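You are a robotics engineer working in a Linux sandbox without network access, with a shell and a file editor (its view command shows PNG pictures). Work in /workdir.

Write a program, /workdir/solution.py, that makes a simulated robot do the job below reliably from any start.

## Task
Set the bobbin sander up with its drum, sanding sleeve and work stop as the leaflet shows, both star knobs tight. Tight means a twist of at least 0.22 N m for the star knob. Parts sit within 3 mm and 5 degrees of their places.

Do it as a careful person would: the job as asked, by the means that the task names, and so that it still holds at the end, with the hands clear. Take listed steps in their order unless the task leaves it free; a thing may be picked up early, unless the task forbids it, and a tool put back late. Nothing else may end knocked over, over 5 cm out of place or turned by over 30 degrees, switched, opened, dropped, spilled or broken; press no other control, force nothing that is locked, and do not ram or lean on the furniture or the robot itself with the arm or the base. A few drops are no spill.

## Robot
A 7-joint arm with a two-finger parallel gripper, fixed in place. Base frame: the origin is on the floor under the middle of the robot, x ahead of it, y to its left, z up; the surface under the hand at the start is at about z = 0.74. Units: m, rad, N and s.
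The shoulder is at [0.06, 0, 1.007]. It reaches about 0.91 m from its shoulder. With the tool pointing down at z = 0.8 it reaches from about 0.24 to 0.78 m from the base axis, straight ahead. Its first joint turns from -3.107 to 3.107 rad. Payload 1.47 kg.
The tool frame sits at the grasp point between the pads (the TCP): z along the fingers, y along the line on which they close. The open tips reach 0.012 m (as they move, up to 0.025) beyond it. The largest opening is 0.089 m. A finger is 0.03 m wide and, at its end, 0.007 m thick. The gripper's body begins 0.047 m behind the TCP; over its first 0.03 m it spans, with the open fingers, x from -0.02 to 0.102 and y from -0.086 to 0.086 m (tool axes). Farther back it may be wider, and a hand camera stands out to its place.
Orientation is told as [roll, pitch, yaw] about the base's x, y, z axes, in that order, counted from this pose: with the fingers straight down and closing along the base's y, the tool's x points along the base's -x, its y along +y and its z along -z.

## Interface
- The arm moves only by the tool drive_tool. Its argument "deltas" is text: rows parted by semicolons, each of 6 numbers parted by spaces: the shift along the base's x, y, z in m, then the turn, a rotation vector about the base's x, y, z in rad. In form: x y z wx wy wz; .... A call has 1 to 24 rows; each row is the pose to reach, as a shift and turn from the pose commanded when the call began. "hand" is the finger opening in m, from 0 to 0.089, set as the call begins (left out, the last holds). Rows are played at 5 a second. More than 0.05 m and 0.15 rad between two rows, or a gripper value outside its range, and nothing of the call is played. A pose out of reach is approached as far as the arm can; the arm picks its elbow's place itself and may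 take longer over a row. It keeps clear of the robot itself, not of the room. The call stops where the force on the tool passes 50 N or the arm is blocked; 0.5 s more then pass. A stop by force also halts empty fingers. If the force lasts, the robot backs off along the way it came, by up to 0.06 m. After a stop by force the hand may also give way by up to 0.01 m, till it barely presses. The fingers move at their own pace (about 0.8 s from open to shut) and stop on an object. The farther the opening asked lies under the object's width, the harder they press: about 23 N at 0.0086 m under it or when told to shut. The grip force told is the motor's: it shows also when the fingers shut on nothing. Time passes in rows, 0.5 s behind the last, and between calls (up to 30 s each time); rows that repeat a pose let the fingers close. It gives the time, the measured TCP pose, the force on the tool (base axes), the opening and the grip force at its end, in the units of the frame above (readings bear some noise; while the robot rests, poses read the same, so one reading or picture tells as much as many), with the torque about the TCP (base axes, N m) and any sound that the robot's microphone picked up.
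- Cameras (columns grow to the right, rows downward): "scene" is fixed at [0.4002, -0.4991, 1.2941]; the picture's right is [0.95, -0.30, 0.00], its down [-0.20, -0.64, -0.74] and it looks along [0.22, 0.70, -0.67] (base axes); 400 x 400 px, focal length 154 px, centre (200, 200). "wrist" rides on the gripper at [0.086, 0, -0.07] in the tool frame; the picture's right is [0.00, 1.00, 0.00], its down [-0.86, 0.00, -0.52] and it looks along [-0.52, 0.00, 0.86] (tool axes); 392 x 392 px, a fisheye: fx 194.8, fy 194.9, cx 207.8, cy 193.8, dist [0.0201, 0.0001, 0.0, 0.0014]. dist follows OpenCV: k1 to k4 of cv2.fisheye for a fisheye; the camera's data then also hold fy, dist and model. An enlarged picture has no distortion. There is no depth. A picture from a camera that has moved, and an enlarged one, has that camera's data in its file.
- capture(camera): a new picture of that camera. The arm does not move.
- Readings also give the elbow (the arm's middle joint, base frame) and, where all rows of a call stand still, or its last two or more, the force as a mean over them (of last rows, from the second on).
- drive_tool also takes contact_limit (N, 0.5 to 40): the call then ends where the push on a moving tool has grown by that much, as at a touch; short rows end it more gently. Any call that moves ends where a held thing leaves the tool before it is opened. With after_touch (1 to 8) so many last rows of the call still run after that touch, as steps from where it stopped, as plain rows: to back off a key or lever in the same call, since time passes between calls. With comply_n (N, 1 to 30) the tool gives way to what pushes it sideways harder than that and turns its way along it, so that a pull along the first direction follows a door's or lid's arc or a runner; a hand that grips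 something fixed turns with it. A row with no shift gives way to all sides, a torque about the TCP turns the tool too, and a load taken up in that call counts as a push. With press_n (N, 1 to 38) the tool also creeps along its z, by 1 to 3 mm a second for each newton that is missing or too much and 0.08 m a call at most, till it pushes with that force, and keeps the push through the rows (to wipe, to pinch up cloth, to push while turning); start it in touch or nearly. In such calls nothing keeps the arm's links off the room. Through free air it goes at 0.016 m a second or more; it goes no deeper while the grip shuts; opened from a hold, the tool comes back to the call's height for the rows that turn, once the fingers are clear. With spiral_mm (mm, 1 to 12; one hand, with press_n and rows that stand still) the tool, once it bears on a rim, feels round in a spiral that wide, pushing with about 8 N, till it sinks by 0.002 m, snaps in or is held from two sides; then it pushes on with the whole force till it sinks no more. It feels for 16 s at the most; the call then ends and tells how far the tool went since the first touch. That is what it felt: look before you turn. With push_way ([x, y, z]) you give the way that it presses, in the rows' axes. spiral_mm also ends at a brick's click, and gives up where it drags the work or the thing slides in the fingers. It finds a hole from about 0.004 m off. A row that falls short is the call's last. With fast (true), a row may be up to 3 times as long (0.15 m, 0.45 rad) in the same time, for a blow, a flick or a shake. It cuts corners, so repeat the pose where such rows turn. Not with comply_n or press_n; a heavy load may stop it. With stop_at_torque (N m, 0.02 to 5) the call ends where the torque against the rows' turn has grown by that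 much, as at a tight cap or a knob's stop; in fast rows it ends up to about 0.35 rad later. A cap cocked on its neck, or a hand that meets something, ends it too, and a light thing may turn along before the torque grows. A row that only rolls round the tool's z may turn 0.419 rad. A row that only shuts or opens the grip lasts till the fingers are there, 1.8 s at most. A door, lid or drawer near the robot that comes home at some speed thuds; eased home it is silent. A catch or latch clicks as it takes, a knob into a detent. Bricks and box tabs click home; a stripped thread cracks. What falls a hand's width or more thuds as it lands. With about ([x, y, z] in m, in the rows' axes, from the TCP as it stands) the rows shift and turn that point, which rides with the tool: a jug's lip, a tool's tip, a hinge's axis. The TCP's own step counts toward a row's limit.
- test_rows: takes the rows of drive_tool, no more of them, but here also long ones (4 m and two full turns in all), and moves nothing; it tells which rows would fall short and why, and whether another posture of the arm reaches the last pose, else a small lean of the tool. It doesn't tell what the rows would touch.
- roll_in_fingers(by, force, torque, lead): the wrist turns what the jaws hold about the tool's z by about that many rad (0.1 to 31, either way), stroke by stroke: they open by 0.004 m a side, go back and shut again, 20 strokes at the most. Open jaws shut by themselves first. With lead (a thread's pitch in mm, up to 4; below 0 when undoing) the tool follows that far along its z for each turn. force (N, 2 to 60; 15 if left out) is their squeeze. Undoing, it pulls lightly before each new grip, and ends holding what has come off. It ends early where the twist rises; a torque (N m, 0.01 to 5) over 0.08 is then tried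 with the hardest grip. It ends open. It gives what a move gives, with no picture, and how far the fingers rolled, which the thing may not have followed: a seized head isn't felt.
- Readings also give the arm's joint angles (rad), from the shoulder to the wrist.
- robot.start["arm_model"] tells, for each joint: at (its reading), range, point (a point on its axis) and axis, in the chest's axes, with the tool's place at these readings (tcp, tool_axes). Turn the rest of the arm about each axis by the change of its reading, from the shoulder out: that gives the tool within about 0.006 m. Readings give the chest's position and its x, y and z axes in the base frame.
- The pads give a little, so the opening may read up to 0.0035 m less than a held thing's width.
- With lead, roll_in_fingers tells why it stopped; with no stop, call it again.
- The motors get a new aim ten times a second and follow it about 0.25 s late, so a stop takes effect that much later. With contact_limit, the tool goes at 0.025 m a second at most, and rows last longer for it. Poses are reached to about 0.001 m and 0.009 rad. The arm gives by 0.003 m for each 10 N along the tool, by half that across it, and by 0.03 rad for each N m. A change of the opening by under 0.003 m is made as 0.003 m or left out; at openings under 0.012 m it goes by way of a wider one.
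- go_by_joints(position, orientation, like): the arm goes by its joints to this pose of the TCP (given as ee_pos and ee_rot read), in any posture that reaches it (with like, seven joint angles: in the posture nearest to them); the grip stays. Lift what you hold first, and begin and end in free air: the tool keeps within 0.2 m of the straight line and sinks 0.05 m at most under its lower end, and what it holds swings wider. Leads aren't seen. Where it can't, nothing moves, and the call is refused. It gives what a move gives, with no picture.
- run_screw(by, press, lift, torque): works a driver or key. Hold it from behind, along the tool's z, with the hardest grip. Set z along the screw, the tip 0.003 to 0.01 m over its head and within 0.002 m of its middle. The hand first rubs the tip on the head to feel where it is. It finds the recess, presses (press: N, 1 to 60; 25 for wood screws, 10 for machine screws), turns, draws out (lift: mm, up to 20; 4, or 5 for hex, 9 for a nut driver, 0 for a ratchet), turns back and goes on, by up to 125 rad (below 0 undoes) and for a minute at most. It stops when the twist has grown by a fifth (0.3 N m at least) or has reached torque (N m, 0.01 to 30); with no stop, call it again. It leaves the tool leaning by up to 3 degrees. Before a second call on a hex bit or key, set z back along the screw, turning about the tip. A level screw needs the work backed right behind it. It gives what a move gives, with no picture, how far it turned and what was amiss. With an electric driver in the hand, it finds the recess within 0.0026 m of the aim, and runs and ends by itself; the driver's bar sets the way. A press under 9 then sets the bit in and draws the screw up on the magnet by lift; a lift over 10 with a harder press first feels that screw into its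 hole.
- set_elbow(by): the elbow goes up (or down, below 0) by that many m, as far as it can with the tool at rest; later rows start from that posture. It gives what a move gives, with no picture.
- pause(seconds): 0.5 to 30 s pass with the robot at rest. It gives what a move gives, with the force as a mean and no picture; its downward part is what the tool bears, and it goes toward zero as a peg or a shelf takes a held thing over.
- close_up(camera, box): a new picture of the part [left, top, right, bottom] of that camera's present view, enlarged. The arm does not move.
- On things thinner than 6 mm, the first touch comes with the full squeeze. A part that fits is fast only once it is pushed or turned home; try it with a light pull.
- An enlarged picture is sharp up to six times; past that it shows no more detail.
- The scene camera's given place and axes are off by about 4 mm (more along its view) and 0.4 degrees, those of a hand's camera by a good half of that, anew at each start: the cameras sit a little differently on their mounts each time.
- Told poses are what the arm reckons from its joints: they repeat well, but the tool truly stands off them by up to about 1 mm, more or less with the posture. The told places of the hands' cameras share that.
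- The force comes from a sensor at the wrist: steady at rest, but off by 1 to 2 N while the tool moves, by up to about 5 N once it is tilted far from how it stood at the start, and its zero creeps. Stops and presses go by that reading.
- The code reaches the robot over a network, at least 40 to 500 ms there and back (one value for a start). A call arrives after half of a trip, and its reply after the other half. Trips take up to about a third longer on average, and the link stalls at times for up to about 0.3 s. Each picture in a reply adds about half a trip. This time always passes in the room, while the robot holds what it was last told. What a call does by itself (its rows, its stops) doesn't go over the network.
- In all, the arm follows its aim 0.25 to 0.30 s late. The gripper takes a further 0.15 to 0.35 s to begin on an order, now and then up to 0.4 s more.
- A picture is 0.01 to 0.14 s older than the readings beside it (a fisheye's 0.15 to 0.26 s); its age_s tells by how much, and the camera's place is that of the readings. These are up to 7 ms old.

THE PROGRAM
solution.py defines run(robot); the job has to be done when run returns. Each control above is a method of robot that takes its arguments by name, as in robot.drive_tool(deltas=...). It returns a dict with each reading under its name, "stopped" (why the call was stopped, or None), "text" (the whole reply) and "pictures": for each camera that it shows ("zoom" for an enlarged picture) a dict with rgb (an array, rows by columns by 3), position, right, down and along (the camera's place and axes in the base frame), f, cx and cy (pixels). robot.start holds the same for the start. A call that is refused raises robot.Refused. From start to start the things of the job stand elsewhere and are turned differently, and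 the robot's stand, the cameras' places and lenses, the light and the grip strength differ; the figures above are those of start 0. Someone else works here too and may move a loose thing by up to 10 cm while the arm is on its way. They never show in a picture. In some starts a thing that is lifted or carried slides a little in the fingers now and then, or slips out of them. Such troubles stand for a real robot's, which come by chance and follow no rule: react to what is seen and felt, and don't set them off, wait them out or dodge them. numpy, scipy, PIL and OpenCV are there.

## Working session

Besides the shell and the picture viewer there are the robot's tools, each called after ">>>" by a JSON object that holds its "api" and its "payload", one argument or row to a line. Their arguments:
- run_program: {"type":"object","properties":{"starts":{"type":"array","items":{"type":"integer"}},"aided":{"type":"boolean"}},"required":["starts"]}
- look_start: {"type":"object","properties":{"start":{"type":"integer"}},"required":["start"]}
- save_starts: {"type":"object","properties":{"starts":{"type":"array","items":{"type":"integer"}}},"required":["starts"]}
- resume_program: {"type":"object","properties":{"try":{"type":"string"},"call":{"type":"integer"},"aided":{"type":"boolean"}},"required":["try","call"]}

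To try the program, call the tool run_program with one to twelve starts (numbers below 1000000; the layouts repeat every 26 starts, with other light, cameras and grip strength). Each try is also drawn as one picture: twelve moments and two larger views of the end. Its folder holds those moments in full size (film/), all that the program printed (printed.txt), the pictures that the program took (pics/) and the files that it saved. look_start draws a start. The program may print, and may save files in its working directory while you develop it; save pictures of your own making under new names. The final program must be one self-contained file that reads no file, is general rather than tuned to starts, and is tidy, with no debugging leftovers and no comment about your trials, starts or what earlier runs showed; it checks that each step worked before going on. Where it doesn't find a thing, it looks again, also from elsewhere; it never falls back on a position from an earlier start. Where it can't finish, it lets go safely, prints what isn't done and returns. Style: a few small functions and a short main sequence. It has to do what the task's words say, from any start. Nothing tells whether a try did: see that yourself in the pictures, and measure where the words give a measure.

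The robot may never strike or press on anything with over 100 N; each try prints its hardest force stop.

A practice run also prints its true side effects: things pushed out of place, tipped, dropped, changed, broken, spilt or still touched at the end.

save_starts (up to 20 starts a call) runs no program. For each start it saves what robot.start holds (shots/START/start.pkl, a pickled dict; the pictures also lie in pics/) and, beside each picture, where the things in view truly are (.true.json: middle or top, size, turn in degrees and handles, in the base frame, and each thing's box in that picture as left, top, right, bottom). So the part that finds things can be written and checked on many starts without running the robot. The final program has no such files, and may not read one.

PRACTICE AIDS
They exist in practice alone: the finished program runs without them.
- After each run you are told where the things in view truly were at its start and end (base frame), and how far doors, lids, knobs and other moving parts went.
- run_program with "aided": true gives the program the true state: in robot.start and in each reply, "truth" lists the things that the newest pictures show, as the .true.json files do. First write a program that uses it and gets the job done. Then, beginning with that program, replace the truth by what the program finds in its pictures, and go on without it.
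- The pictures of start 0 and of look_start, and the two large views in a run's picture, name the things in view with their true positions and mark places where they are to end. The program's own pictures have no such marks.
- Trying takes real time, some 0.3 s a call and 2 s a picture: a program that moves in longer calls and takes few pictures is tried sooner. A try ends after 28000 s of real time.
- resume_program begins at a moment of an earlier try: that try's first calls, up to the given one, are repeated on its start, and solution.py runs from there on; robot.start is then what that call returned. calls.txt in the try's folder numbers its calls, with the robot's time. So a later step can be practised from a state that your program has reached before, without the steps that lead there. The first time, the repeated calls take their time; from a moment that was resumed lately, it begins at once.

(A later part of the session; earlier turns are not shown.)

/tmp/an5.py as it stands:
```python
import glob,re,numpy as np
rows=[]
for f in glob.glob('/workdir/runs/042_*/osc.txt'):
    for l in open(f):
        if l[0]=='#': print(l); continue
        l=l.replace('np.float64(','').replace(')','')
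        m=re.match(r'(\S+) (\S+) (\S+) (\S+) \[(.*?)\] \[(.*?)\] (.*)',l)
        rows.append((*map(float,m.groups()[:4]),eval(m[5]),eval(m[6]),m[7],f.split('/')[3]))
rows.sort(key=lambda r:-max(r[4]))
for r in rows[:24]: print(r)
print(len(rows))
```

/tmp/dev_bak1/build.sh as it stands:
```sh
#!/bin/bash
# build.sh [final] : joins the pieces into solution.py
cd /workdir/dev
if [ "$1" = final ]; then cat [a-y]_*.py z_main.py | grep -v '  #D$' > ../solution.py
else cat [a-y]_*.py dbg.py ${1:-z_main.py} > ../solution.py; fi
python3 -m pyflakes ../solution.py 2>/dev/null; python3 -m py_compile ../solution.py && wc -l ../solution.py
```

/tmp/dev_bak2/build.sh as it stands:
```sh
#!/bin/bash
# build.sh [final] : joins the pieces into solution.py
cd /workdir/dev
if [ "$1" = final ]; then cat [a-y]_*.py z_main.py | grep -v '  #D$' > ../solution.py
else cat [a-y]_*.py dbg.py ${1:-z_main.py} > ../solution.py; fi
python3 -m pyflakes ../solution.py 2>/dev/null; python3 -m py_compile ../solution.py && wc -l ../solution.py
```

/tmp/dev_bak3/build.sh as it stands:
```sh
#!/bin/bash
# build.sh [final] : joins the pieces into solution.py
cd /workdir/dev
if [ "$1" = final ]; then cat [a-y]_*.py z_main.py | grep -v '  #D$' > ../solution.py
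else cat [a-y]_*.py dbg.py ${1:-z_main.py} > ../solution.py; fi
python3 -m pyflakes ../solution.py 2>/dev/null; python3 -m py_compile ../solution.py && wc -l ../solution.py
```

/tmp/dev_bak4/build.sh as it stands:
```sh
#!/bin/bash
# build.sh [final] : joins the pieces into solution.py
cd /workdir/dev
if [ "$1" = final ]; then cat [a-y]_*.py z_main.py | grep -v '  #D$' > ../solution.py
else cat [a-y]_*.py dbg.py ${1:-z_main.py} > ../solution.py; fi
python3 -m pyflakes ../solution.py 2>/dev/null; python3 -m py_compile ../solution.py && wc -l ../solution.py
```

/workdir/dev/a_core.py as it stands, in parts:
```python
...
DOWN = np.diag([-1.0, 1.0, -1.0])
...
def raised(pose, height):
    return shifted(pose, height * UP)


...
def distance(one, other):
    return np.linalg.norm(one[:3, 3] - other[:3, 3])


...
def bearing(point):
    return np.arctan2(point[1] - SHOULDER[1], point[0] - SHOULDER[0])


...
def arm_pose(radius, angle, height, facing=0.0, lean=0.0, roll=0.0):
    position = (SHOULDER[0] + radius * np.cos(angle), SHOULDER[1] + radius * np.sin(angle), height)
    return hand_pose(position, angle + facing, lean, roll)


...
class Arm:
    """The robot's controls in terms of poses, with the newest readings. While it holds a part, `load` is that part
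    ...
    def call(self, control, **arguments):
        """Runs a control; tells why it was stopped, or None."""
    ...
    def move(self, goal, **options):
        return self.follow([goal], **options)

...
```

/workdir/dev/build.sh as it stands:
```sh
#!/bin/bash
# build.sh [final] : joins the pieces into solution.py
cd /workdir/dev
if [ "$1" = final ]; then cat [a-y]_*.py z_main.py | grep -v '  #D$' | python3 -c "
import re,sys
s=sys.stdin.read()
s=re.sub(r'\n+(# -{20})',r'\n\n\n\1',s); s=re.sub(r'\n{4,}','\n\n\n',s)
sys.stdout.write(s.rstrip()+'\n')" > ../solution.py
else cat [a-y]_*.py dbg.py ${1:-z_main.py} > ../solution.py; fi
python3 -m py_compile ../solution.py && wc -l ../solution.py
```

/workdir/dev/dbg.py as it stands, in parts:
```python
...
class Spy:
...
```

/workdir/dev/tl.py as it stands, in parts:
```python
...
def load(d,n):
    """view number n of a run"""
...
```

>>> {"api": "run_program", "payload": {
  "starts": [0,2,1039],
  "aided": true
}}

```text
start 0: the program ran to its end; ended at 523 s after 377 calls; force stops 0; side effects: none; picture: runs/042_start0/film.png
truly, at the start (base frame, m): drum washer middle [0.473, 0.403, 0.765], turned -76.0 degrees; throat ring middle [0.578, 0.384, 0.766], turned -76.0 degrees; rubber drum middle [0.727, -0.179, 0.785], turned 9.0 degrees; sanding sleeve middle [0.584, -0.315, 0.785], turned -165.0 degrees; drum washer middle [0.495, 0.317, 0.765], turned -76.0 degrees; work stop middle [0.4, -0.166, 0.751], turned -55.0 degrees; star knob middle [0.384, -0.321, 0.753], turned -101.0 degrees; star knob middle [0.514, -0.067, 0.753], turned 74.0 degrees
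truly, at the end (base frame, m): drum washer middle [0.473, 0.403, 0.765], turned -76.0 degrees; throat ring middle [0.578, 0.384, 0.766], turned -76.0 degrees; rubber drum middle [0.727, -0.179, 0.785], turned 9.0 degrees; sanding sleeve middle [0.584, -0.315, 0.785], turned -165.0 degrees; drum washer middle [0.495, 0.317, 0.765], turned -76.0 degrees; work stop middle [0.4, -0.166, 0.751], turned -55.0 degrees; star knob middle [0.384, -0.321, 0.753], turned -101.0 degrees; star knob middle [0.514, -0.067, 0.753], turned 74.0 degrees; leaflet middle [0.781, 0.144, 0.873], turned -94.0 degrees; parts board middle [0.537, 0.373, 0.753], turned -76.0 degrees

start 2: the program ran to its end; ended at 526 s after 332 calls; force stops 0; side effects: none; picture: runs/042_start2/film.png
truly, at the start (base frame, m): drum washer middle [0.482, 0.308, 0.765], turned -84.0 degrees; throat ring middle [0.583, 0.273, 0.766], turned -84.0 degrees; rubber drum middle [0.492, -0.353, 0.785], turned -114.0 degrees; sanding sleeve middle [0.58, -0.323, 0.785], turned 146.0 degrees; drum washer middle [0.49, 0.22, 0.765], turned -84.0 degrees; work stop middle [0.558, -0.21, 0.751], turned -61.0 degrees; star knob middle [0.698, -0.247, 0.753], turned 90.0 degrees; star knob middle [0.4, -0.198, 0.753], turned 94.0 degrees; parts board middle [0.54, 0.269, 0.753], turned -84.0 degrees
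truly, at the end (base frame, m): drum washer middle [0.482, 0.308, 0.765], turned -84.0 degrees; throat ring middle [0.583, 0.273, 0.766], turned -84.0 degrees; rubber drum middle [0.492, -0.353, 0.785], turned -114.0 degrees; sanding sleeve middle [0.58, -0.323, 0.785], turned 146.0 degrees; drum washer middle [0.49, 0.22, 0.765], turned -84.0 degrees; work stop middle [0.558, -0.21, 0.751], turned -61.0 degrees; star knob middle [0.698, -0.247, 0.753], turned 90.0 degrees; star knob middle [0.4, -0.198, 0.753], turned 94.0 degrees; leaflet middle [0.88, -0.046, 0.873], turned -81.0 degrees; parts board middle [0.54, 0.269, 0.753], turned -84.0 degrees

start 1039: the program ran to its end; ended at 527 s after 367 calls; force stops 0; side effects: none; picture: runs/042_start1039/film.png
truly, at the start (base frame, m): drum washer middle [0.507, 0.294, 0.765], turned -112.0 degrees; throat ring middle [0.58, 0.216, 0.766], turned -112.0 degrees; rubber drum middle [0.715, -0.315, 0.785], turned 29.0 degrees; sanding sleeve middle [0.428, -0.193, 0.785], turned -113.0 degrees; drum washer middle [0.474, 0.212, 0.765], turned -112.0 degrees; work stop middle [0.512, -0.359, 0.751], turned -102.0 degrees; star knob middle [0.352, -0.408, 0.753], turned 15.0 degrees
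truly, at the end (base frame, m): drum washer middle [0.507, 0.294, 0.765], turned -112.0 degrees; throat ring middle [0.58, 0.216, 0.766], turned -112.0 degrees; rubber drum middle [0.715, -0.315, 0.785], turned 29.0 degrees; sanding sleeve middle [0.428, -0.193, 0.785], turned -113.0 degrees; drum washer middle [0.474, 0.212, 0.765], turned -112.0 degrees; work stop middle [0.512, -0.359, 0.751], turned -102.0 degrees; star knob middle [0.352, -0.408, 0.753], turned 15.0 degrees; star knob middle [0.74, -0.433, 0.753], turned 49.0 degrees; leaflet middle [0.859, 0.012, 0.873], turned -99.0 degrees; parts board middle [0.541, 0.232, 0.753], turned -112.0 degrees
```

```bash
cd /workdir && sed -i 's/039_\*/042_*/; /matplotlib/,$d; s/rows\[:50\]/rows[:24]/' /tmp/an5.py && python3 /tmp/an5.py | cut -c1-220
```

```text
(0.553, 0.943, 0.781, 0.042, (3.0, 3.0, 3.0), (-0.22, 0.04, 0.17, 2.48, -0.04, -0.16, 0.0), 'None', '042_start2')
(0.532, 0.904, 0.73, 0.031, (2.0, 2.0, 2.0), (-0.4, 0.08, 0.26, 2.53, -0.37, -0.21, 0.26), 'None', '042_start2')
(0.54, 0.93, 0.72, -0.014, (1.7, 1.7, 1.7), (0.26, 0.02, -0.33, 2.5, -0.11, -0.1, 0.1), 'None', '042_start1039')
(0.564, 0.955, 0.816, -0.038, (1.7, 1.7, 1.7), (0.46, 0.06, -0.39, 2.42, 0.62, -0.18, -0.48), 'None', '042_start0')
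(0.565, 0.959, 0.768, 0.043, (1.7, 1.7, 1.7), (-0.17, 0.03, 0.18, 2.41, 0.4, -0.06, -0.39), 'None', '042_start0')
(0.551, 0.934, 0.781, 0.038, (1.7, 1.7, 1.7), (-0.3, 0.05, 0.18, 2.49, -0.36, -0.19, 0.27), 'None', '042_start0')
(0.53, 0.908, 0.682, -0.047, (1.5, 1.5, 1.5), (0.36, 0.05, -0.5, 2.49, -0.54, -0.09, 0.51), 'None', '042_start0')
(0.537, 0.925, 0.762, -0.023, (1.4, 1.4, 1.4), (0.14, 0.04, -0.15, 2.54, 0.15, -0.19, -0.1), 'None', '042_start2')
(0.553, 0.946, 0.662, -0.026, (1.3, 1.4, 1.4), (-0.19, 0.02, 0.12, 2.41, -0.18, 0.05, 0.19), 'None', '042_start2')
(0.56, 0.944, 0.774, -0.021, (1.4, 1.4, 1.4), (0.34, 0.05, -0.37, 2.45, 0.09, -0.14, -0.05), 'None', '042_start2')
(0.551, 0.937, 0.762, 0.03, (1.4, 1.4, 1.4), (0.08, 0.04, -0.1, 2.48, 0.15, -0.14, -0.12), 'None', '042_start0')
(0.537, 0.924, 0.7, 0.032, (1.4, 1.4, 1.4), (-0.06, 0.02, 0.06, 2.49, 0.29, -0.07, -0.27), 'None', '042_start0')
(0.547, 0.927, 0.732, 0.027, (1.3, 1.3, 1.3), (-0.22, 0.05, 0.23, 2.47, 0.31, -0.11, -0.29), 'None', '042_start2')
(0.547, 0.924, 0.656, 0.015, (1.3, 1.3, 1.3), (-0.1, 0.05, 0.05, 2.44, -0.0, -0.01, -0.01), 'None', '042_start1039')
(0.53, 0.903, 0.694, -0.012, (1.3, 1.3, 1.3), (0.09, 0.06, -0.14, 2.53, -0.04, -0.14, 0.04), 'None', '042_start1039')
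(0.564, 0.946, 0.781, 0.005, (1.3, 1.3, 1.3), (-0.34, 0.06, 0.28, 2.44, -0.04, -0.14, 0.01), 'None', '042_start0')
(0.545, 0.921, 0.749, 0.044, (1.2, 1.2, 1.2), (-0.59, 0.08, 0.45, 2.48, -0.42, -0.18, 0.29), 'None', '042_start2')
(0.533, 0.921, 0.736, -0.056, (1.2, 1.2, 1.2), (0.64, 0.07, -0.87, 2.41, -1.18, -0.12, 1.13), 'None', '042_start2')
(0.559, 0.941, 0.716, 0.004, (1.2, 1.2, 1.2), (-0.12, 0.05, 0.05, 2.42, -0.15, -0.04, 0.13), 'None', '042_start1039')
(0.548, 0.93, 0.758, 0.051, (1.1, 1.1, 1.2), (-0.37, 0.06, 0.25, 2.49, -0.35, -0.17, 0.25), 'None', '042_start1039')
(0.56, 0.949, 0.796, 0.036, (1.2, 1.1, 1.1), (-0.4, 0.05, 0.26, 2.44, -0.44, -0.16, 0.34), 'None', '042_start1039')
(0.559, 0.94, 0.795, -0.009, (1.2, 1.2, 1.2), (-0.03, 0.06, -0.04, 2.48, -0.06, -0.2, 0.05), 'None', '042_start1039')
(0.542, 0.928, 0.633, -0.04, (1.1, 1.1, 1.1), (-0.39, 0.02, 0.33, 2.44, -0.11, 0.05, 0.13), 'None', '042_start2')
(0.544, 0.936, 0.661, -0.006, (1.1, 1.1, 1.1), (-0.14, 0.01, 0.08, 2.45, -0.1, 0.02, 0.09), 'None', '042_start2')
214
```

```bash
cd /workdir && cat > dev/ex12.py <<'EOF'
def run(robot):
    rng=np.random.default_rng(5)
    robot = Spy(robot)
    data=_pickle.load(open('/workdir/runs/037_start1039/data.pkl','rb'))
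    robot.start=dict(robot.start,arm_model=data['model'])
    arm=Arm(robot); arm.errors=data['errors']
    out=open('osc.txt','w')
    arm.move(raised(arm.pose,0.14),contact_limit=10)
    t0=arm.reading['t']
    while arm.reading['t']<t0+560:
        b=-0.6 if arm.reading['t']<t0+280 else -0.07
        r=rng.uniform(0.545,0.565); z=0.934+(r-0.551)*1.3+rng.uniform(-0.003,0.012); lean=0.7+(r-0.551)*2.7+rng.uniform(-0.04,0.06)
        facing=rng.uniform(-0.05,0.05); roll=rng.uniform(-0.01,0.01)
        pose=arm_pose(r,b,z,facing,lean,roll); first=arm_pose(r,b-0.03,z,0,lean)
        try:
            if b>-0.3 and bearing(arm.position)<-0.3: arm.move(first,contact_limit=10)
            arm.call("go_by_joints", position=first[:3, 3].tolist(), like=[b, 0, 0, 2.5, 0, -0.1, 0],
                  orientation=Rotation.from_matrix(first[:3, :3] @ DOWN).as_euler("xyz").tolist())
            s=arm.move(pose,contact_limit=10)
            ds=[]
            for k in range(3):
                arm.call('pause',seconds=0.7)
                ds.append(round(float(1000*distance(arm.pose,pose)),1))
                if ds[-1]>8: break
            print(round(r,3),round(z,3),round(lean,3),round(facing,3),ds,np.round(arm.reading['joint angles'],2).tolist(),s,arm.width,file=out,flush=True)
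            if max(ds)>5: arm.move(arm_pose(0.55,b,0.98,0.3,0.5))
        except Trouble as e:
            print('#',e,file=out,flush=True)
EOF
dev/build.sh ex12.py
```

```text
1556 ../solution.py
```

>>> {"api": "resume_program", "payload": {
  "try": "037_start1039",
  "call": 388,
  "aided": true
}}

```text
start 1039: the program ran to its end; ended at 1434 s after 419 calls; force stops 0; side effects: none; picture: runs/043_start1039/film.png
truly, at the start (base frame, m): drum washer middle [0.507, 0.294, 0.765], turned -112.0 degrees; throat ring middle [0.58, 0.216, 0.766], turned -112.0 degrees; rubber drum middle [0.715, -0.315, 0.785], turned 29.0 degrees; sanding sleeve middle [0.428, -0.193, 0.785], turned -113.0 degrees; drum washer middle [0.474, 0.212, 0.765], turned -112.0 degrees; work stop middle [0.512, -0.359, 0.751], turned -102.0 degrees; star knob middle [0.352, -0.408, 0.753], turned 15.0 degrees
truly, at the end (base frame, m): drum washer middle [0.605, -0.04, 0.849], turned -141.0 degrees; throat ring middle [0.604, -0.04, 0.762], turned -106.0 degrees; sanding sleeve middle [0.605, -0.041, 0.801], turned -78.0 degrees; work stop middle [0.482, -0.405, 0.759], turned -108.0 degrees; star knob middle [0.605, -0.04, 0.865], turned 25.0 degrees; star knob middle [0.5, -0.491, 0.753], turned 10.0 degrees; leaflet middle [0.859, 0.012, 0.873], turned -99.0 degrees; parts board middle [0.541, 0.232, 0.753], turned -112.0 degrees
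```

```bash
cd /workdir && sed -i 's/042_\*/043_*/; s/rows\[:24\]/rows[:14]/' /tmp/an5.py && python3 /tmp/an5.py | cut -c1-220
```

```text
# the robot refused a call: it found no way there; nothing moved

# the robot refused a call: it found no way there; nothing moved

(0.562, 0.951, 0.739, 0.018, (6.7, 78.5), (-0.61, 0.04, -0.06, 2.41, 0.41, -0.06, -0.38), 'None 0.0381', '043_start1039')
(0.558, 0.944, 0.723, 0.047, (6.8, 9.7), (-0.52, 0.04, -0.01, 2.42, 0.38, -0.04, -0.36), 'None 0.0381', '043_start1039')
(0.559, 0.942, 0.732, -0.006, (6.0, 8.3), (-0.47, 0.05, -0.13, 2.43, 0.09, -0.07, -0.07), 'None 0.0263', '043_start1039')
(0.561, 0.956, 0.739, -0.021, (4.3, 0.9, 2.6), (-0.39, 0.02, -0.22, 2.42, -0.05, -0.03, 0.07), 'None 0.0381', '043_start1039')
(0.559, 0.945, 0.729, -0.025, (1.7, 1.7, 1.7), (-0.12, 0.04, 0.0, 2.42, -0.35, -0.05, 0.33), 'None 0.0263', '043_start1039')
(0.557, 0.947, 0.757, -0.024, (1.5, 1.6, 1.5), (-0.08, 0.03, -0.06, 2.44, -0.37, -0.09, 0.34), 'None 0.0263', '043_start1039')
(0.55, 0.931, 0.689, 0.006, (1.5, 1.4, 1.5), (-0.2, 0.04, 0.15, 2.45, 0.11, -0.03, -0.1), 'None 0.0263', '043_start1039')
(0.565, 0.963, 0.777, -0.017, (1.4, 1.4, 1.4), (-0.15, 0.02, 0.03, 2.42, -0.33, -0.09, 0.3), 'None 0.0263', '043_start1039')
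(0.559, 0.954, 0.683, 0.041, (1.4, 1.4, 1.4), (-0.24, 0.02, 0.2, 2.38, 0.26, 0.07, -0.27), 'None 0.0263', '043_start1039')
(0.546, 0.925, 0.7, -0.002, (1.3, 1.3, 1.3), (-0.47, 0.04, -0.15, 2.47, -0.12, -0.06, 0.11), 'None 0.0263', '043_start1039')
(0.563, 0.95, 0.753, 0.042, (1.3, 1.3, 1.3), (-0.85, 0.04, 0.32, 2.4, 0.5, -0.06, -0.48), 'None 0.0263', '043_start1039')
(0.545, 0.924, 0.65, 0.043, (1.3, 1.3, 1.3), (-0.02, 0.04, -0.02, 2.44, 0.2, 0.01, -0.21), 'None 0.0263', '043_start1039')
(0.563, 0.954, 0.7, -0.015, (1.3, 1.3, 1.3), (-0.16, 0.03, 0.07, 2.39, -0.16, 0.02, 0.16), 'None 0.0263', '043_start1039')
(0.562, 0.958, 0.704, 0.003, (1.2, 1.2, 1.2), (-0.33, 0.02, -0.26, 2.39, 0.09, 0.02, -0.09), 'None 0.0263', '043_start1039')
83
```

```bash
cd /workdir && head -16 runs/043_start1039/osc.txt; sed -n 1,45p runs/043_start1039/log.txt | cut -c1-250
```

```text
0.561 0.956 0.739 -0.021 [4.3, 0.9, 2.6] [-0.39, 0.02, -0.22, 2.42, -0.05, -0.03, 0.07] None 0.0381
0.553 0.939 0.669 -0.045 [0.3, 0.3, 0.3] [-0.36, 0.03, -0.27, 2.41, -0.26, 0.04, 0.28] None 0.0381
0.558 0.944 0.723 0.047 [6.8, 9.7] [-0.52, 0.04, -0.01, 2.42, 0.38, -0.04, -0.36] None 0.0381
0.562 0.951 0.739 0.018 [6.7, 78.5] [-0.61, 0.04, -0.06, 2.41, 0.41, -0.06, -0.38] None 0.0381
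# the robot refused a call: it found no way there; nothing moved
# the robot refused a call: it found no way there; nothing moved
0.559 0.942 0.732 -0.006 [6.0, 8.3] [-0.47, 0.05, -0.13, 2.43, 0.09, -0.07, -0.07] None 0.0263
0.551 0.944 0.693 -0.035 [0.2, 0.3, 0.3] [-0.47, 0.02, -0.17, 2.43, -0.27, -0.0, 0.28] None 0.0263
0.554 0.947 0.692 -0.018 [0.7, 0.7, 0.7] [-0.47, 0.02, -0.14, 2.42, -0.14, 0.0, 0.14] None 0.0263
0.555 0.944 0.695 -0.049 [0.3, 0.3, 0.3] [-0.43, 0.03, -0.21, 2.4, -0.36, 0.02, 0.36] None 0.0263
0.547 0.938 0.685 0.045 [0.3, 0.3, 0.3] [-0.48, 0.01, -0.07, 2.44, 0.37, 0.0, -0.37] None 0.0263
0.564 0.956 0.718 0.024 [0.5, 0.6, 0.5] [-0.46, 0.02, -0.11, 2.4, 0.14, 0.0, -0.15] None 0.0263
0.559 0.948 0.703 0.014 [0.9, 0.9, 0.9] [-0.46, 0.03, -0.12, 2.41, 0.12, 0.0, -0.12] None 0.0263
0.559 0.951 0.719 0.03 [0.5, 0.5, 0.5] [-0.48, 0.02, -0.09, 2.41, 0.27, -0.01, -0.26] None 0.0263
0.553 0.945 0.703 0.021 [0.9, 0.9, 0.9] [-0.46, 0.02, -0.11, 2.43, 0.19, -0.01, -0.18] None 0.0263
0.564 0.963 0.767 0.031 [0.9, 0.9, 0.9] [-0.5, 0.02, -0.03, 2.4, 0.44, -0.05, -0.41] None 0.0263
  #1 drive {'contact_limit': 10, 'n': 5} t=869.2 p=[0.5081, -0.3589, 0.9268] r=[0.009, 0.7, 2.955] F=[0.0, -0.9, 0.0] T=[0.11, 0.1, 0.08] w=0.0381 g=27.7 J=[-0.7, 0.1, 0.0, 2.2, 1.1, 0.4, -1.5] 
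  #2 go_by {} t=871.8 p=[0.5148, -0.3282, 0.9565] r=[0.0, 0.74, 2.519] F=[1.8, 1.3, 0.4] T=[-0.01, 0.22, -0.1] w=0.0381 g=27.7 J=[-0.4, 0.0, -0.2, 2.4, 0.1, -0.0, -0.1] 
  #3 drive {'contact_limit': 10, 'n': 1} t=873.0 p=[0.5197, -0.3215, 0.9558] r=[-0.011, 0.735, 2.504] F=[-2.7, -3.5, -0.4] T=[0.29, -0.11, 0.28] w=0.0381 g=28.0 J=[-0.4, 0.0, -0.2, 2.4, -0.1, -0.0, 0.1] 
  #4 pause {'seconds': 0.7} t=874.3 p=[0.5219, -0.3198, 0.9553] r=[-0.003, 0.735, 2.515] F=[0.2, -2.4, -0.2] T=[0.26, 0.16, 0.18] w=0.0381 g=27.1 J=[-0.4, 0.0, -0.2, 2.4, -0.1, -0.0, 0.1] mean force: [0.14, -0.89, 0.0]
  #5 pause {'seconds': 0.7} t=875.7 p=[0.5241, -0.3154, 0.9562] r=[-0.007, 0.737, 2.522] F=[1.9, 2.2, 0.4] T=[-0.07, 0.26, -0.14] w=0.0381 g=27.7 J=[-0.4, 0.0, -0.2, 2.4, -0.1, -0.0, 0.1] mean force: [0.06, -0.71, 0.29]
  #6 pause {'seconds': 0.7} t=877.0 p=[0.5216, -0.3178, 0.9566] r=[-0.014, 0.736, 2.51] F=[0.3, -0.2, 0.1] T=[0.1, 0.12, 0.01] w=0.0381 g=27.8 J=[-0.4, 0.0, -0.2, 2.4, -0.0, -0.0, 0.1] mean force: [0.05, -0.81, 0.0]
  #7 go_by {} t=878.2 p=[0.5063, -0.3256, 0.939] r=[0.005, 0.67, 2.517] F=[1.3, -0.2, 0.1] T=[0.05, 0.27, -0.05] w=0.0381 g=28.1 J=[-0.4, 0.0, -0.2, 2.4, 0.0, 0.0, -0.0] 
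  #8 drive {'contact_limit': 10, 'n': 1} t=879.6 p=[0.5166, -0.311, 0.9399] r=[0.003, 0.668, 2.494] F=[0.1, -0.7, 0.3] T=[0.15, 0.11, 0.06] w=0.0381 g=27.7 J=[-0.4, 0.0, -0.3, 2.4, -0.3, 0.0, 0.3] 
  #9 pause {'seconds': 0.7} t=880.9 p=[0.5167, -0.3112, 0.9399] r=[0.003, 0.668, 2.493] F=[0.0, -0.8, 0.2] T=[0.15, 0.11, 0.06] w=0.0381 g=28.0 J=[-0.4, 0.0, -0.3, 2.4, -0.3, 0.0, 0.3] mean force: [0.09, -0.84, 0.19]
  #10 pause {'seconds': 0.7} t=882.2 p=[0.5167, -0.3112, 0.9399] r=[0.003, 0.668, 2.493] F=[0.1, -0.8, 0.2] T=[0.14, 0.11, 0.05] w=0.0381 g=27.5 J=[-0.4, 0.0, -0.3, 2.4, -0.3, 0.0, 0.3] mean force: [0.1, -0.82, 0.18]
  #11 pause {'seconds': 0.7} t=883.5 p=[0.5167, -0.3112, 0.9399] r=[0.003, 0.668, 2.493] F=[0.1, -0.8, 0.3] T=[0.14, 0.12, 0.05] w=0.0381 g=27.4 J=[-0.4, 0.0, -0.3, 2.4, -0.3, 0.0, 0.3] mean force: [0.11, -0.8, 0.17]
  #12 go_by {} t=884.8 p=[0.5099, -0.3306, 0.9431] r=[-0.002, 0.718, 2.51] F=[-0.8, -1.9, -0.5] T=[0.18, 0.01, 0.14] w=0.0381 g=27.9 J=[-0.5, 0.0, -0.2, 2.4, 0.1, -0.0, -0.1] 
  #13 drive {'contact_limit': 10, 'n': 1} t=886.4 p=[0.5224, -0.313, 0.9442] r=[0.014, 0.726, 2.594] F=[1.0, -1.0, 0.5] T=[0.15, 0.24, 0.04] w=0.0381 g=27.3 J=[-0.5, 0.0, -0.0, 2.4, 0.3, -0.0, -0.3] 
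  #14 pause {'seconds': 0.7} t=887.7 p=[0.5251, -0.3095, 0.9465] r=[0.012, 0.73, 2.601] F=[2.0, 2.4, 2.1] T=[-0.04, 0.32, -0.14] w=0.0381 g=28.0 J=[-0.5, 0.0, -0.0, 2.4, 0.3, -0.0, -0.3] mean force: [0.22, -0.72, 0.06]
  #15 pause {'seconds': 0.7} t=889.0 p=[0.5266, -0.3075, 0.948] r=[0.007, 0.733, 2.602] F=[3.8, 4.0, 2.5] T=[-0.15, 0.44, -0.28] w=0.0381 g=27.7 J=[-0.5, 0.0, -0.0, 2.4, 0.4, -0.0, -0.4] mean force: [-0.12, -0.73, 0.24]
  #16 drive {'n': 3} t=890.3 p=[0.5097, -0.3139, 0.9768] r=[0.003, 0.495, 2.833] F=[0.0, -0.9, -0.1] T=[0.12, 0.07, 0.06] w=0.0381 g=28.1 J=[-0.6, -0.0, -0.1, 2.2, 0.3, 0.5, -0.6] 
  #17 go_by {} t=892.7 p=[0.5138, -0.3318, 0.9507] r=[0.002, 0.74, 2.515] F=[1.1, -0.1, 0.0] T=[0.06, 0.2, -0.01] w=0.0381 g=28.0 J=[-0.5, 0.0, -0.1, 2.4, 0.1, -0.1, -0.1] 
  #18 drive {'contact_limit': 10, 'n': 1} t=894.1 p=[0.5189, -0.3222, 0.9481] r=[-0.002, 0.73, 2.552] F=[-4.7, -5.8, -2.0] T=[0.43, -0.3, 0.51] w=0.0381 g=28.0 J=[-0.6, 0.0, -0.0, 2.4, 0.3, -0.0, -0.2] 
  #19 pause {'seconds': 0.7} t=895.4 p=[0.5287, -0.3117, 0.9525] r=[0.005, 0.738, 2.576] F=[7.0, 3.3, 0.8] T=[-0.1, 0.63, -0.35] w=0.0381 g=27.7 J=[-0.5, 0.0, -0.0, 2.4, 0.2, -0.0, -0.2] mean force: [0.67, -0.03, 0.53]
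  #20 pause {'seconds': 0.7} t=896.8 p=[0.475, -0.3777, 0.9483] r=[-0.01, 0.742, 2.428] F=[-23.4, -24.6, -5.6] T=[1.38, -1.66, 1.99] w=0.0381 g=27.8 J=[-0.6, 0.0, -0.1, 2.4, 0.4, -0.1, -0.4] mean force: [0.38, -0.5, -0.19]
  #21 drive {'n': 4} t=899.0 p=[0.5631, -0.2483, 0.9834] r=[-0.038, 0.499, 2.953] F=[-0.1, -0.7, 0.2] T=[0.09, 0.09, 0.04] w=0.0381 g=28.0 J=[-0.6, 0.0, 0.1, 2.1, 0.4, 0.5, -0.6] 
  #22 go_by_joints REFUSED it found no way there; nothing moved
  #23 go_by_joints REFUSED it found no way there; nothing moved
  #24 go_by {} t=901.2 p=[0.5106, -0.331, 0.941] r=[-0.002, 0.73, 2.508] F=[-1.4, -1.9, -0.2] T=[0.18, 0.0, 0.16] w=0.0381 g=27.9 J=[-0.5, 0.0, -0.1, 2.4, 0.1, -0.1, -0.1] 
  #25 drive {'contact_limit': 10, 'n': 1} t=902.6 p=[0.5238, -0.3094, 0.9438] r=[-0.006, 0.738, 2.543] F=[1.6, 1.3, 0.5] T=[0.02, 0.23, -0.08] w=0.0381 g=27.7 J=[-0.4, 0.0, -0.1, 2.4, 0.1, -0.1, -0.0] 
  #26 pause {'seconds': 0.7} t=903.9 p=[0.5167, -0.3178, 0.9429] r=[-0.014, 0.734, 2.517] F=[-5.0, -6.8, 0.2] T=[0.55, -0.16, 0.55] w=0.0381 g=27.6 J=[-0.5, 0.0, -0.1, 2.4, 0.1, -0.1, -0.1] mean force: [-0.68, -1.38, -0.02]
  #27 pause {'seconds': 0.7} t=905.3 p=[0.5176, -0.322, 0.9421] r=[-0.005, 0.735, 2.522] F=[-5.3, -6.6, 0.5] T=[0.51, -0.29, 0.53] w=0.0263 g=0.2 J=[-0.5, 0.0, -0.1, 2.4, 0.1, -0.1, -0.1] mean force: [-0.05, -1.23, 0.3] heard: thud
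  #28 drive {'n': 4} t=906.2 p=[0.5228, -0.3133, 0.9449] r=[0.0, 0.719, 2.564] F=[-0.2, -1.0, 0.9] T=[0.15, 0.07, 0.08] w=0.0263 g=0.1 J=[-0.5, 0.0, -0.1, 2.4, 0.2, -0.0, -0.2] stopped in row 1: the held thing left the tool; the commanded pose is now
  #29 go_by {} t=907.3 p=[0.5057, -0.3248, 0.9437] r=[0.003, 0.691, 2.515] F=[0.0, -0.8, 1.0] T=[0.15, 0.11, 0.06] w=0.0263 g=0.0 J=[-0.5, 0.0, -0.1, 2.4, -0.0, 0.0, 0.0] 
  #30 drive {'contact_limit': 10, 'n': 1} t=908.6 p=[0.5155, -0.311, 0.9439] r=[-0.002, 0.698, 2.501] F=[-0.1, -0.9, 1.0] T=[0.15, 0.09, 0.08] w=0.0263 g=0.0 J=[-0.5, 0.0, -0.2, 2.4, -0.3, -0.0, 0.3] 
  #31 pause {'seconds': 0.7} t=910.0 p=[0.5156, -0.3108, 0.944] r=[-0.002, 0.698, 2.501] F=[-0.2, -0.8, 1.0] T=[0.14, 0.08, 0.08] w=0.0263 g=0.1 J=[-0.5, 0.0, -0.2, 2.4, -0.3, -0.0, 0.3] mean force: [-0.18, -0.86, 1.01]
  #32 pause {'seconds': 0.7} t=911.3 p=[0.5156, -0.3108, 0.9439] r=[-0.002, 0.698, 2.501] F=[-0.2, -1.0, 1.0] T=[0.16, 0.08, 0.1] w=0.0263 g=0.1 J=[-0.5, 0.0, -0.2, 2.4, -0.3, -0.0, 0.3] mean force: [-0.21, -0.87, 1.0]
  #33 pause {'seconds': 0.7} t=912.6 p=[0.5156, -0.3108, 0.9439] r=[-0.002, 0.698, 2.501] F=[-0.2, -0.9, 1.1] T=[0.16, 0.09, 0.08] w=0.0263 g=0.1 J=[-0.5, 0.0, -0.2, 2.4, -0.3, -0.0, 0.3] mean force: [-0.22, -0.87, 0.99]
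  #34 go_by {} t=913.8 p=[0.5076, -0.3263, 0.9473] r=[0.004, 0.689, 2.515] F=[-0.2, -1.0, 0.9] T=[0.15, 0.07, 0.09] w=0.0263 g=0.1 J=[-0.5, 0.0, -0.1, 2.4, -0.0, 0.0, 0.0] 
  #35 drive {'contact_limit': 10, 'n': 1} t=915.1 p=[0.5175, -0.3125, 0.9463] r=[0.0, 0.697, 2.52] F=[-0.1, -0.8, 0.9] T=[0.13, 0.1, 0.08] w=0.0263 g=0.0 J=[-0.5, 0.0, -0.1, 2.4, -0.1, 0.0, 0.1] 
  #36 pause {'seconds': 0.7} t=916.5 p=[0.5176, -0.3124, 0.9466] r=[0.0, 0.698, 2.52] F=[-0.3, -0.8, 1.0] T=[0.13, 0.07, 0.08] w=0.0263 g=0.1 J=[-0.5, 0.0, -0.1, 2.4, -0.1, 0.0, 0.1] mean force: [-0.16, -0.82, 0.92]
  #37 pause {'seconds': 0.7} t=917.8 p=[0.5176, -0.3124, 0.9466] r=[0.0, 0.698, 2.52] F=[-0.1, -0.8, 0.9] T=[0.12, 0.09, 0.07] w=0.0263 g=0.1 J=[-0.5, 0.0, -0.1, 2.4, -0.1, 0.0, 0.1] mean force: [-0.19, -0.83, 0.91]
  #38 pause {'seconds': 0.7} t=919.1 p=[0.5176, -0.3124, 0.9466] r=[0.0, 0.698, 2.52] F=[-0.3, -0.8, 0.8] T=[0.12, 0.06, 0.08] w=0.0263 g=0.1 J=[-0.5, 0.0, -0.1, 2.4, -0.1, 0.0, 0.1] mean force: [-0.21, -0.84, 0.88]
  #39 go_by {} t=920.1 p=[0.5084, -0.3268, 0.9441] r=[-0.002, 0.698, 2.512] F=[-0.3, -0.6, 0.8] T=[0.11, 0.06, 0.06] w=0.0263 g=0.1 J=[-0.5, 0.0, -0.1, 2.4, 0.0, -0.0, -0.0] 
  #40 drive {'contact_limit': 10, 'n': 1} t=921.6 p=[0.5192, -0.3126, 0.9445] r=[0.009, 0.693, 2.496] F=[-0.2, -0.6, 1.0] T=[0.11, 0.07, 0.07] w=0.0263 g=0.0 J=[-0.4, 0.0, -0.2, 2.4, -0.4, 0.0, 0.4] 
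  #41 pause {'seconds': 0.7} t=922.9 p=[0.5188, -0.3129, 0.9442] r=[0.009, 0.693, 2.496] F=[-0.4, -0.7, 1.0] T=[0.12, 0.06, 0.08] w=0.0263 g=0.0 J=[-0.4, 0.0, -0.2, 2.4, -0.4, 0.0, 0.4] mean force: [-0.33, -0.72, 0.91]
  #42 pause {'seconds': 0.7} t=924.2 p=[0.5188, -0.3129, 0.9442] r=[0.009, 0.693, 2.496] F=[-0.4, -0.7, 1.0] T=[0.12, 0.07, 0.08] w=0.0263 g=0.1 J=[-0.4, 0.0, -0.2, 2.4, -0.4, 0.0, 0.4] mean force: [-0.33, -0.71, 0.9]
  #43 pause {'seconds': 0.7} t=925.6 p=[0.5188, -0.3129, 0.9442] r=[0.009, 0.693, 2.496] F=[-0.2, -0.7, 1.0] T=[0.11, 0.08, 0.07] w=0.0263 g=0.1 J=[-0.4, 0.0, -0.2, 2.4, -0.4, 0.0, 0.4] mean force: [-0.29, -0.68, 0.94]
  #44 go_by {} t=926.9 p=[0.5019, -0.3227, 0.9383] r=[-0.005, 0.684, 2.508] F=[0.0, -0.9, 0.9] T=[0.13, 0.09, 0.07] w=0.0263 g=0.0 J=[-0.5, 0.0, -0.1, 2.4, 0.1, -0.0, -0.0] 
  #45 drive {'contact_limit': 10, 'n': 1} t=928.2 p=[0.5117, -0.3076, 0.9388] r=[0.0, 0.688, 2.593] F=[-0.5, -0.8, 0.8] T=[0.11, 0.03, 0.08] w=0.0263 g=0.0 J=[-0.5, 0.0, -0.1, 2.4, 0.4, 0.0, -0.4] 
```

```bash
cd /workdir && cat dev/lay.py dev/syn.py; cat /tmp/an1.py
```

```text
"""the 26 layouts from the saved truths"""
import pickle,glob,json,os,sys,numpy as np
os.chdir('/tmp')
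exec(open('/workdir/solution.py').read())
L=lambda *a:None
NAMES={'drum washer':WASHER,'throat ring':RING,'rubber drum':DRUM,'sanding sleeve':SLEEVE,'work stop':STOP,'star knob':KNOB}
def layouts():
    out={}
    for d in sorted(glob.glob('/workdir/shots/*')):
        s=int(os.path.basename(d))%26
        for f in glob.glob(d+'/pics/*.true.json'):
            t=json.load(open(f)); t=t if isinstance(t,list) else t['things']
            cur=out.setdefault(s,[])
            for x in t:
                if not any(x['name']==y['name'] and np.linalg.norm(np.subtract(x['centre'],y['centre']))<0.01 for y in cur): cur.append(x)
    return out
def datas():
    out={}
    for f in sorted(glob.glob('/workdir/runs/*/data.pkl')):
        d=pickle.load(open(f,'rb'))
        if 'leaflet' in d and 'top' in d: out[int(f.split('start')[1].split('/')[0])%26]=d
    return out
if __name__=='__main__':
    LY,DT=layouts(),datas()
    for s in range(26):
        d=DT.get(s)
        print(s,len([x for x in LY[s] if x['name'] in NAMES]), None if d is None else (np.round(d['S'][:2,3],3),round(np.degrees(np.arctan2(d['S'][1,0],d['S'][0,0])))),end=' ')
        for x in LY[s]:
            if x['name'] in NAMES and NAMES[x['name']] not in (WASHER,):
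                p=np.array(x['centre']); r=np.hypot(*(p-SHOULDER)[:2])
                print(x['name'][-5:],'%.2f'%r,(np.round(apply(inverse(d['S']),p)[:2],2) if d else ''),end=' ')
        print()
"""planner on made-up layouts"""
import sys,time
exec(open('/workdir/dev/lay.py').read().split("if __name__")[0])
from multiprocessing import Pool
DT=datas(); LY=layouts()
def bench_of(d):
    B=Bench.__new__(Bench)
    B.table,B.sander,B.top,B.leaflet,B.loose=d['table'],d['S'],d['top'].astype(np.float32),d['leaflet'],[]
    B.board,B.failed_grips,B.fitted=d.get('board'),[],[]
    return B
def real(s):
    B=bench_of(DT[s])
    for x in LY[s]:
        if x['name'] in NAMES:
            p=NAMES[x['name']]
            B.loose.append(Thing(p,frame(x['centre'],np.radians(x['yaw']+(90 if p is STOP else 0))*UP)))
    return B
def made(seed):
    rng=np.random.default_rng(seed)
    s=rng.choice(sorted(DT)); B=real(s); B.loose=[t for t in B.loose if t.part in (WASHER,RING)]
    for p in (STOP,DRUM,SLEEVE,KNOB,KNOB):
        cl=B.clearance(B.loose)
        while True:
            c=apply(B.sander,(rng.uniform(-0.31,0.26),rng.uniform(-0.5,0.0),0)); c[2]=TABLE_Z+p.half[2]
            r=np.hypot(*(c-SHOULDER)[:2])
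            pose=frame(c,rng.uniform(0,7)*UP)
            if 0.26<r<RMAX and lookup(cl,cells(apply(pose,p.bulk))).min()>GAP: break
        B.loose.append(Thing(p,pose))
    return B
class FakeArm: pass
def play(B):
    notes=[]
    for step in STEPS:
        thing=min((t for t in B.loose if t.part is step.part),key=lambda t:np.hypot(*(t.pose[:2,3]-B.sander[:2,3])))
        tag=f"{step.name} r={np.hypot(*(thing.pose[:3,3]-SHOULDER)[:2]):.2f}"
        for k in range(8):
            g=choose_hold(B,thing,step)
            if g:
                hold=inverse(g.part)@g.hand
                if step.release(B,step.room(B,B.others(thing)),hold) is None: notes.append(tag+' regrip'+(' rolled' if abs(arm_terms(hold)[5])>0.01 else ''))
                break
            try: touch,way=choose_drag(B,thing)
            except Trouble: notes.append(tag+' STUCK'); break
            new=Thing(thing.part,shifted(thing.pose,way))
            gap=lookup(B.clearance(B.others(thing)),cells(apply(new.pose,new.part.bulk))).min()
            notes.append(tag+' drag'+(' HIT' if gap<0.001 else ''))
            B.loose=[new if t is thing else t for t in B.loose]; thing=new
        else: notes.append(tag+' ENDLESS')
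        B.loose=[t for t in B.loose if t is not thing]; B.fitted.append(Thing(step.part,B.sander@step.seat))
    return notes
def one(a):
    return a,play(real(a[1]) if a[0]=='real' else made(a[1]))
RMAX,GAP=0.87,0.02
if __name__=='__main__':
    n0,n1=int(sys.argv[1]),int(sys.argv[2]); RMAX,GAP=float(sys.argv[3]),float(sys.argv[4])
    jobs=([('real',s) for s in sorted(DT)] if n0==0 else [])+[('made',k) for k in range(n0,n1)]
    t=time.time()
    with Pool(os.cpu_count()) as P:
        for a,notes in P.imap(one,jobs):
            if a[0]=='real' and notes or any('drag' in n or 'STUCK' in n or 'rolled' in n for n in notes): print(a,notes,flush=True)
    print(time.time()-t)
import pickle,sys,numpy as np,os
os.chdir('/tmp')
src=open('/workdir/solution.py').read()
exec(src)
data=pickle.load(open('/workdir/runs/031_start27/data.pkl','rb'))
B=Bench.__new__(Bench)
B.table,B.sander,B.top,B.leaflet,B.loose=data['table'],data['S'],data['top'].astype(np.float32),data['leaflet'],[]
B.board,B.failed_grips=data.get('board'),[]
B.fitted=[Thing(s.part,B.sander@s.seat) for s in STEPS[:6]]
print('leaflet',B.leaflet[:3,3],np.degrees(np.arctan2(B.leaflet[1,0],B.leaflet[0,0])))
thing=Thing(STOP,frame((0.766,0.398,0.751),np.radians(-126)*UP))
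B.loose=[thing,Thing(KNOB,frame((0.659,0.096,0.7535)))]
h=B.relief(B.loose+B.fitted)
img=np.clip((h-0.73)*1500,0,255).astype(np.uint8)
img=np.dstack([img,img,np.maximum(img,(B.top*60).astype(np.uint8))])
cv2.imwrite('/tmp/a.png',img[::-1])
part,pose=thing; way=HANDLING[part]
room=Room(B.relief(B.others(thing)),0.74)
for cost,hold in holds(part):
    for side in [pose@y for y in yaws(np.pi)]:
        hand=side@hold
        t=arm_terms(hand)
        if abs(t[3])>1.6: continue
        pts=arm_points(hand,hand_points(way.width,0.045))
        print(round(cost,1),np.round(t,3),'reach',round(reach_margin(hand),4),'head',round(headroom(room.tight,pts),4),room.strain(hand,hand_points(way.width,0.045)))
print(choose_hold(B,thing,STEPS[6]))
n=pickle.load(open('/workdir/runs/031_start27/note336_close.pkl','rb'))
print(n['pose'])
t2=Thing(STOP,n['pose']); B.loose[0]=t2
print(choose_hold(B,t2,STEPS[6]))
```

```bash
cd /workdir && dev/build.sh >/dev/null && grep -n -E "TROUBLE|NOTE|hold |close |drag|STEP|spot rubber" runs/037_start1015/log.txt | cut -c1-200 | sed -n 1,70p; cat dev/show.py
```

```text
42:    spot rubber drum [0.709  0.2836 0.785 ] 1.0 0.93 0.95
49:    spot rubber drum [0.7091 0.2839 0.785 ] 1.0 0.94 1.0
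61:STEP lower washer
62:    hold washer 0.0 [0.5777 1.2096 0.7826 0.3612 0.7    0.    ] (0.068,) 0.271
72:    close washer @43 [0.2645 0.542  0.765 ] q=0.87 tilt=[-0.  0.] | true [0.265, 0.542, 0.765] tilt 0 yaw -35.0 err=[-0.5  0.   0. ]
73:    hold washer 0.0 [ 0.5762  1.212   0.7841 -0.3392  0.7001  0.0002] (0.068,) 0.274
119:STEP throat ring
120:    hold throat ring 0.0 [0.6784 1.1834 0.7927 0.0384 0.7998 0.0001] (0.034,) 0.19
127:    close throat ring @83 [0.2832 0.6471 0.766 ] q=0.99 tilt=[-0. -0.] | true [0.284, 0.647, 0.766] tilt 0 yaw -35.0 err=[-0.8  0.1  0. ]
128:    hold throat ring 0.0 [0.6782 1.1835 0.7929 0.0385 0.8004 0.0004] (0.034,) 0.19
194:STEP rubber drum
195:    hold rubber drum 0.0 [ 0.7085  0.4123  0.8239 -0.4123  0.0001 -0.0001] (0.07,) 0.013
202:    spot rubber drum [0.7097 0.2835 0.7847] 1.0 0.97 0.87
208:    close rubber drum @134 [0.7095 0.2834 0.7851] q=0.91 tilt=[ 0.1 -0.2] | true [0.709, 0.283, 0.785] tilt 0 yaw -36.0 err=[0.5 0.4 0.1]
209:    hold rubber drum 0.0 [ 0.7087  0.4112  0.824  -0.2366 -0.0007 -0.0034] (0.07,) 0.013
221:TROUBLE the rubber drum slipped out of the fingers
226:    NOTE rubber drum [0.616, 0.368, 0.815] tilt 37
227:    NOTE rubber drum [0.616, 0.368, 0.815] tilt 37
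243:    spot rubber drum [0.5675 0.4149 0.811 ] 1.0 0.53 0.19
244:    spot rubber drum [0.5926 0.3854 0.7899] 0.0 0.8 0.98
246:    hold rubber drum NONE
252:    spot rubber drum [0.5928 0.3848 0.7897] -0.0 0.72 0.96
254:    close rubber drum @163 [0.5928 0.3847 0.79  ] q=0.79 tilt=[-44.6  36. ] | true [0.593, 0.384, 0.79] tilt 89 yaw 49.0 err=[-0.2  0.7  0. ]
255:    hold rubber drum NONE
256:    drag [ 0.6497  0.6714  0.8383 -0.1478  0.      0.    ] [ 0.015 -0.026  0.   ]
262:TROUBLE the rubber drum had to be drawn clear
268:    NOTE rubber drum [0.593, 0.385, 0.789] tilt 90
269:    NOTE rubber drum [0.593, 0.385, 0.789] tilt 90
285:    spot rubber drum [0.5812 0.4047 0.811 ] 1.0 0.55 0.31
286:    spot rubber drum [0.5924 0.3861 0.7899] 0.0 0.82 0.99
288:    hold rubber drum NONE
294:    spot rubber drum [0.5926 0.3853 0.7897] -0.0 0.72 0.86
296:    close rubber drum @188 [0.5927 0.3852 0.79  ] q=0.80 tilt=[-44.5  36.1] | true [0.593, 0.385, 0.789] tilt 90 yaw 51.0 err=[-0.3  0.2  1. ]
297:    hold rubber drum NONE
298:    drag [ 0.65    0.6721  0.8383 -0.1485  0.      0.    ] [ 0.015 -0.026  0.   ]
304:TROUBLE the rubber drum had to be drawn clear
310:    NOTE rubber drum [0.593, 0.385, 0.789] tilt 90
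311:    NOTE rubber drum [0.593, 0.385, 0.789] tilt 90
326:    spot rubber drum [0.5683 0.4145 0.811 ] 1.0 0.54 0.2
327:    spot rubber drum [0.5925 0.3859 0.7899] 0.0 0.82 0.96
329:    hold rubber drum NONE
334:    spot rubber drum [0.5927 0.3849 0.7897] -0.0 0.7 0.97
336:    close rubber drum @211 [0.5928 0.3849 0.79  ] q=0.80 tilt=[-44.5  36. ] | true [0.593, 0.385, 0.789] tilt 90 yaw 51.0 err=[-0.2 -0.1  1. ]
337:    hold rubber drum NONE
338:    drag [ 0.6499  0.6717  0.8383 -0.1481  0.      0.    ] [ 0.015 -0.026  0.   ]
344:TROUBLE the rubber drum had to be drawn clear
349:    NOTE rubber drum [0.593, 0.385, 0.789] tilt 90
350:    NOTE rubber drum [0.593, 0.385, 0.789] tilt 90
365:    spot rubber drum [0.5805 0.4062 0.811 ] 1.0 0.53 0.34
366:    spot rubber drum [0.5922 0.3863 0.7899] 0.0 0.82 0.99
368:    hold rubber drum NONE
374:    spot rubber drum [0.5926 0.3852 0.7897] -0.0 0.75 0.88
376:    close rubber drum @234 [0.5928 0.3851 0.79  ] q=0.80 tilt=[-44.5  36. ] | true [0.593, 0.385, 0.789] tilt 90 yaw 51.0 err=[-0.2  0.1  1. ]
377:    hold rubber drum NONE
378:    drag [ 0.6499  0.6719  0.8383 -0.1483  0.      0.    ] [ 0.015 -0.026  0.   ]
384:TROUBLE the rubber drum had to be drawn clear
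390:    NOTE rubber drum [0.593, 0.385, 0.789] tilt 90
391:    NOTE rubber drum [0.593, 0.385, 0.789] tilt 90
406:    spot rubber drum [0.5806 0.4045 0.811 ] 1.0 0.55 0.31
407:    spot rubber drum [0.5924 0.3859 0.7899] 0.0 0.8 1.0
409:    hold rubber drum NONE
415:    spot rubber drum [0.5929 0.3851 0.7897] -0.0 0.73 0.86
417:    close rubber drum @258 [0.593 0.385 0.79 ] q=0.80 tilt=[-44.5  36. ] | true [0.593, 0.385, 0.789] tilt 90 yaw 51.0 err=[-0. -0.  1.]
418:    hold rubber drum NONE
419:    drag [ 0.65    0.6716  0.8383 -0.148   0.      0.    ] [ 0.015 -0.026  0.   ]
425:TROUBLE the rubber drum had to be drawn clear
430:    NOTE rubber drum [0.593, 0.385, 0.789] tilt 90
431:    NOTE rubber drum [0.593, 0.385, 0.789] tilt 90
446:    spot rubber drum [0.581  0.4042 0.811 ] 1.0 0.56 0.32
447:    spot rubber drum [0.5927 0.386  0.7899] 0.0 0.82 0.98
import sys
exec(open('/workdir/dev/tl.py').read())
d=sys.argv[1]; cols=int(sys.argv[2]); size=int(sys.argv[3]); ims=[]
for a in sys.argv[4:]:
    dd,n=(a.split(':') if ':' in a else (d,a)); n=int(n); v=load(dd,n); items=[]
    for f in glob.glob('/workdir/runs/'+dd+'/note%03d_*.pkl'%n):
        q=pickle.load(open(f,'rb')); items.append((PARTS[q['part']],q['pose']))
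    ims.append(draw(v,items,k=2,text=a))
sheet(ims,cols,size=size)
```

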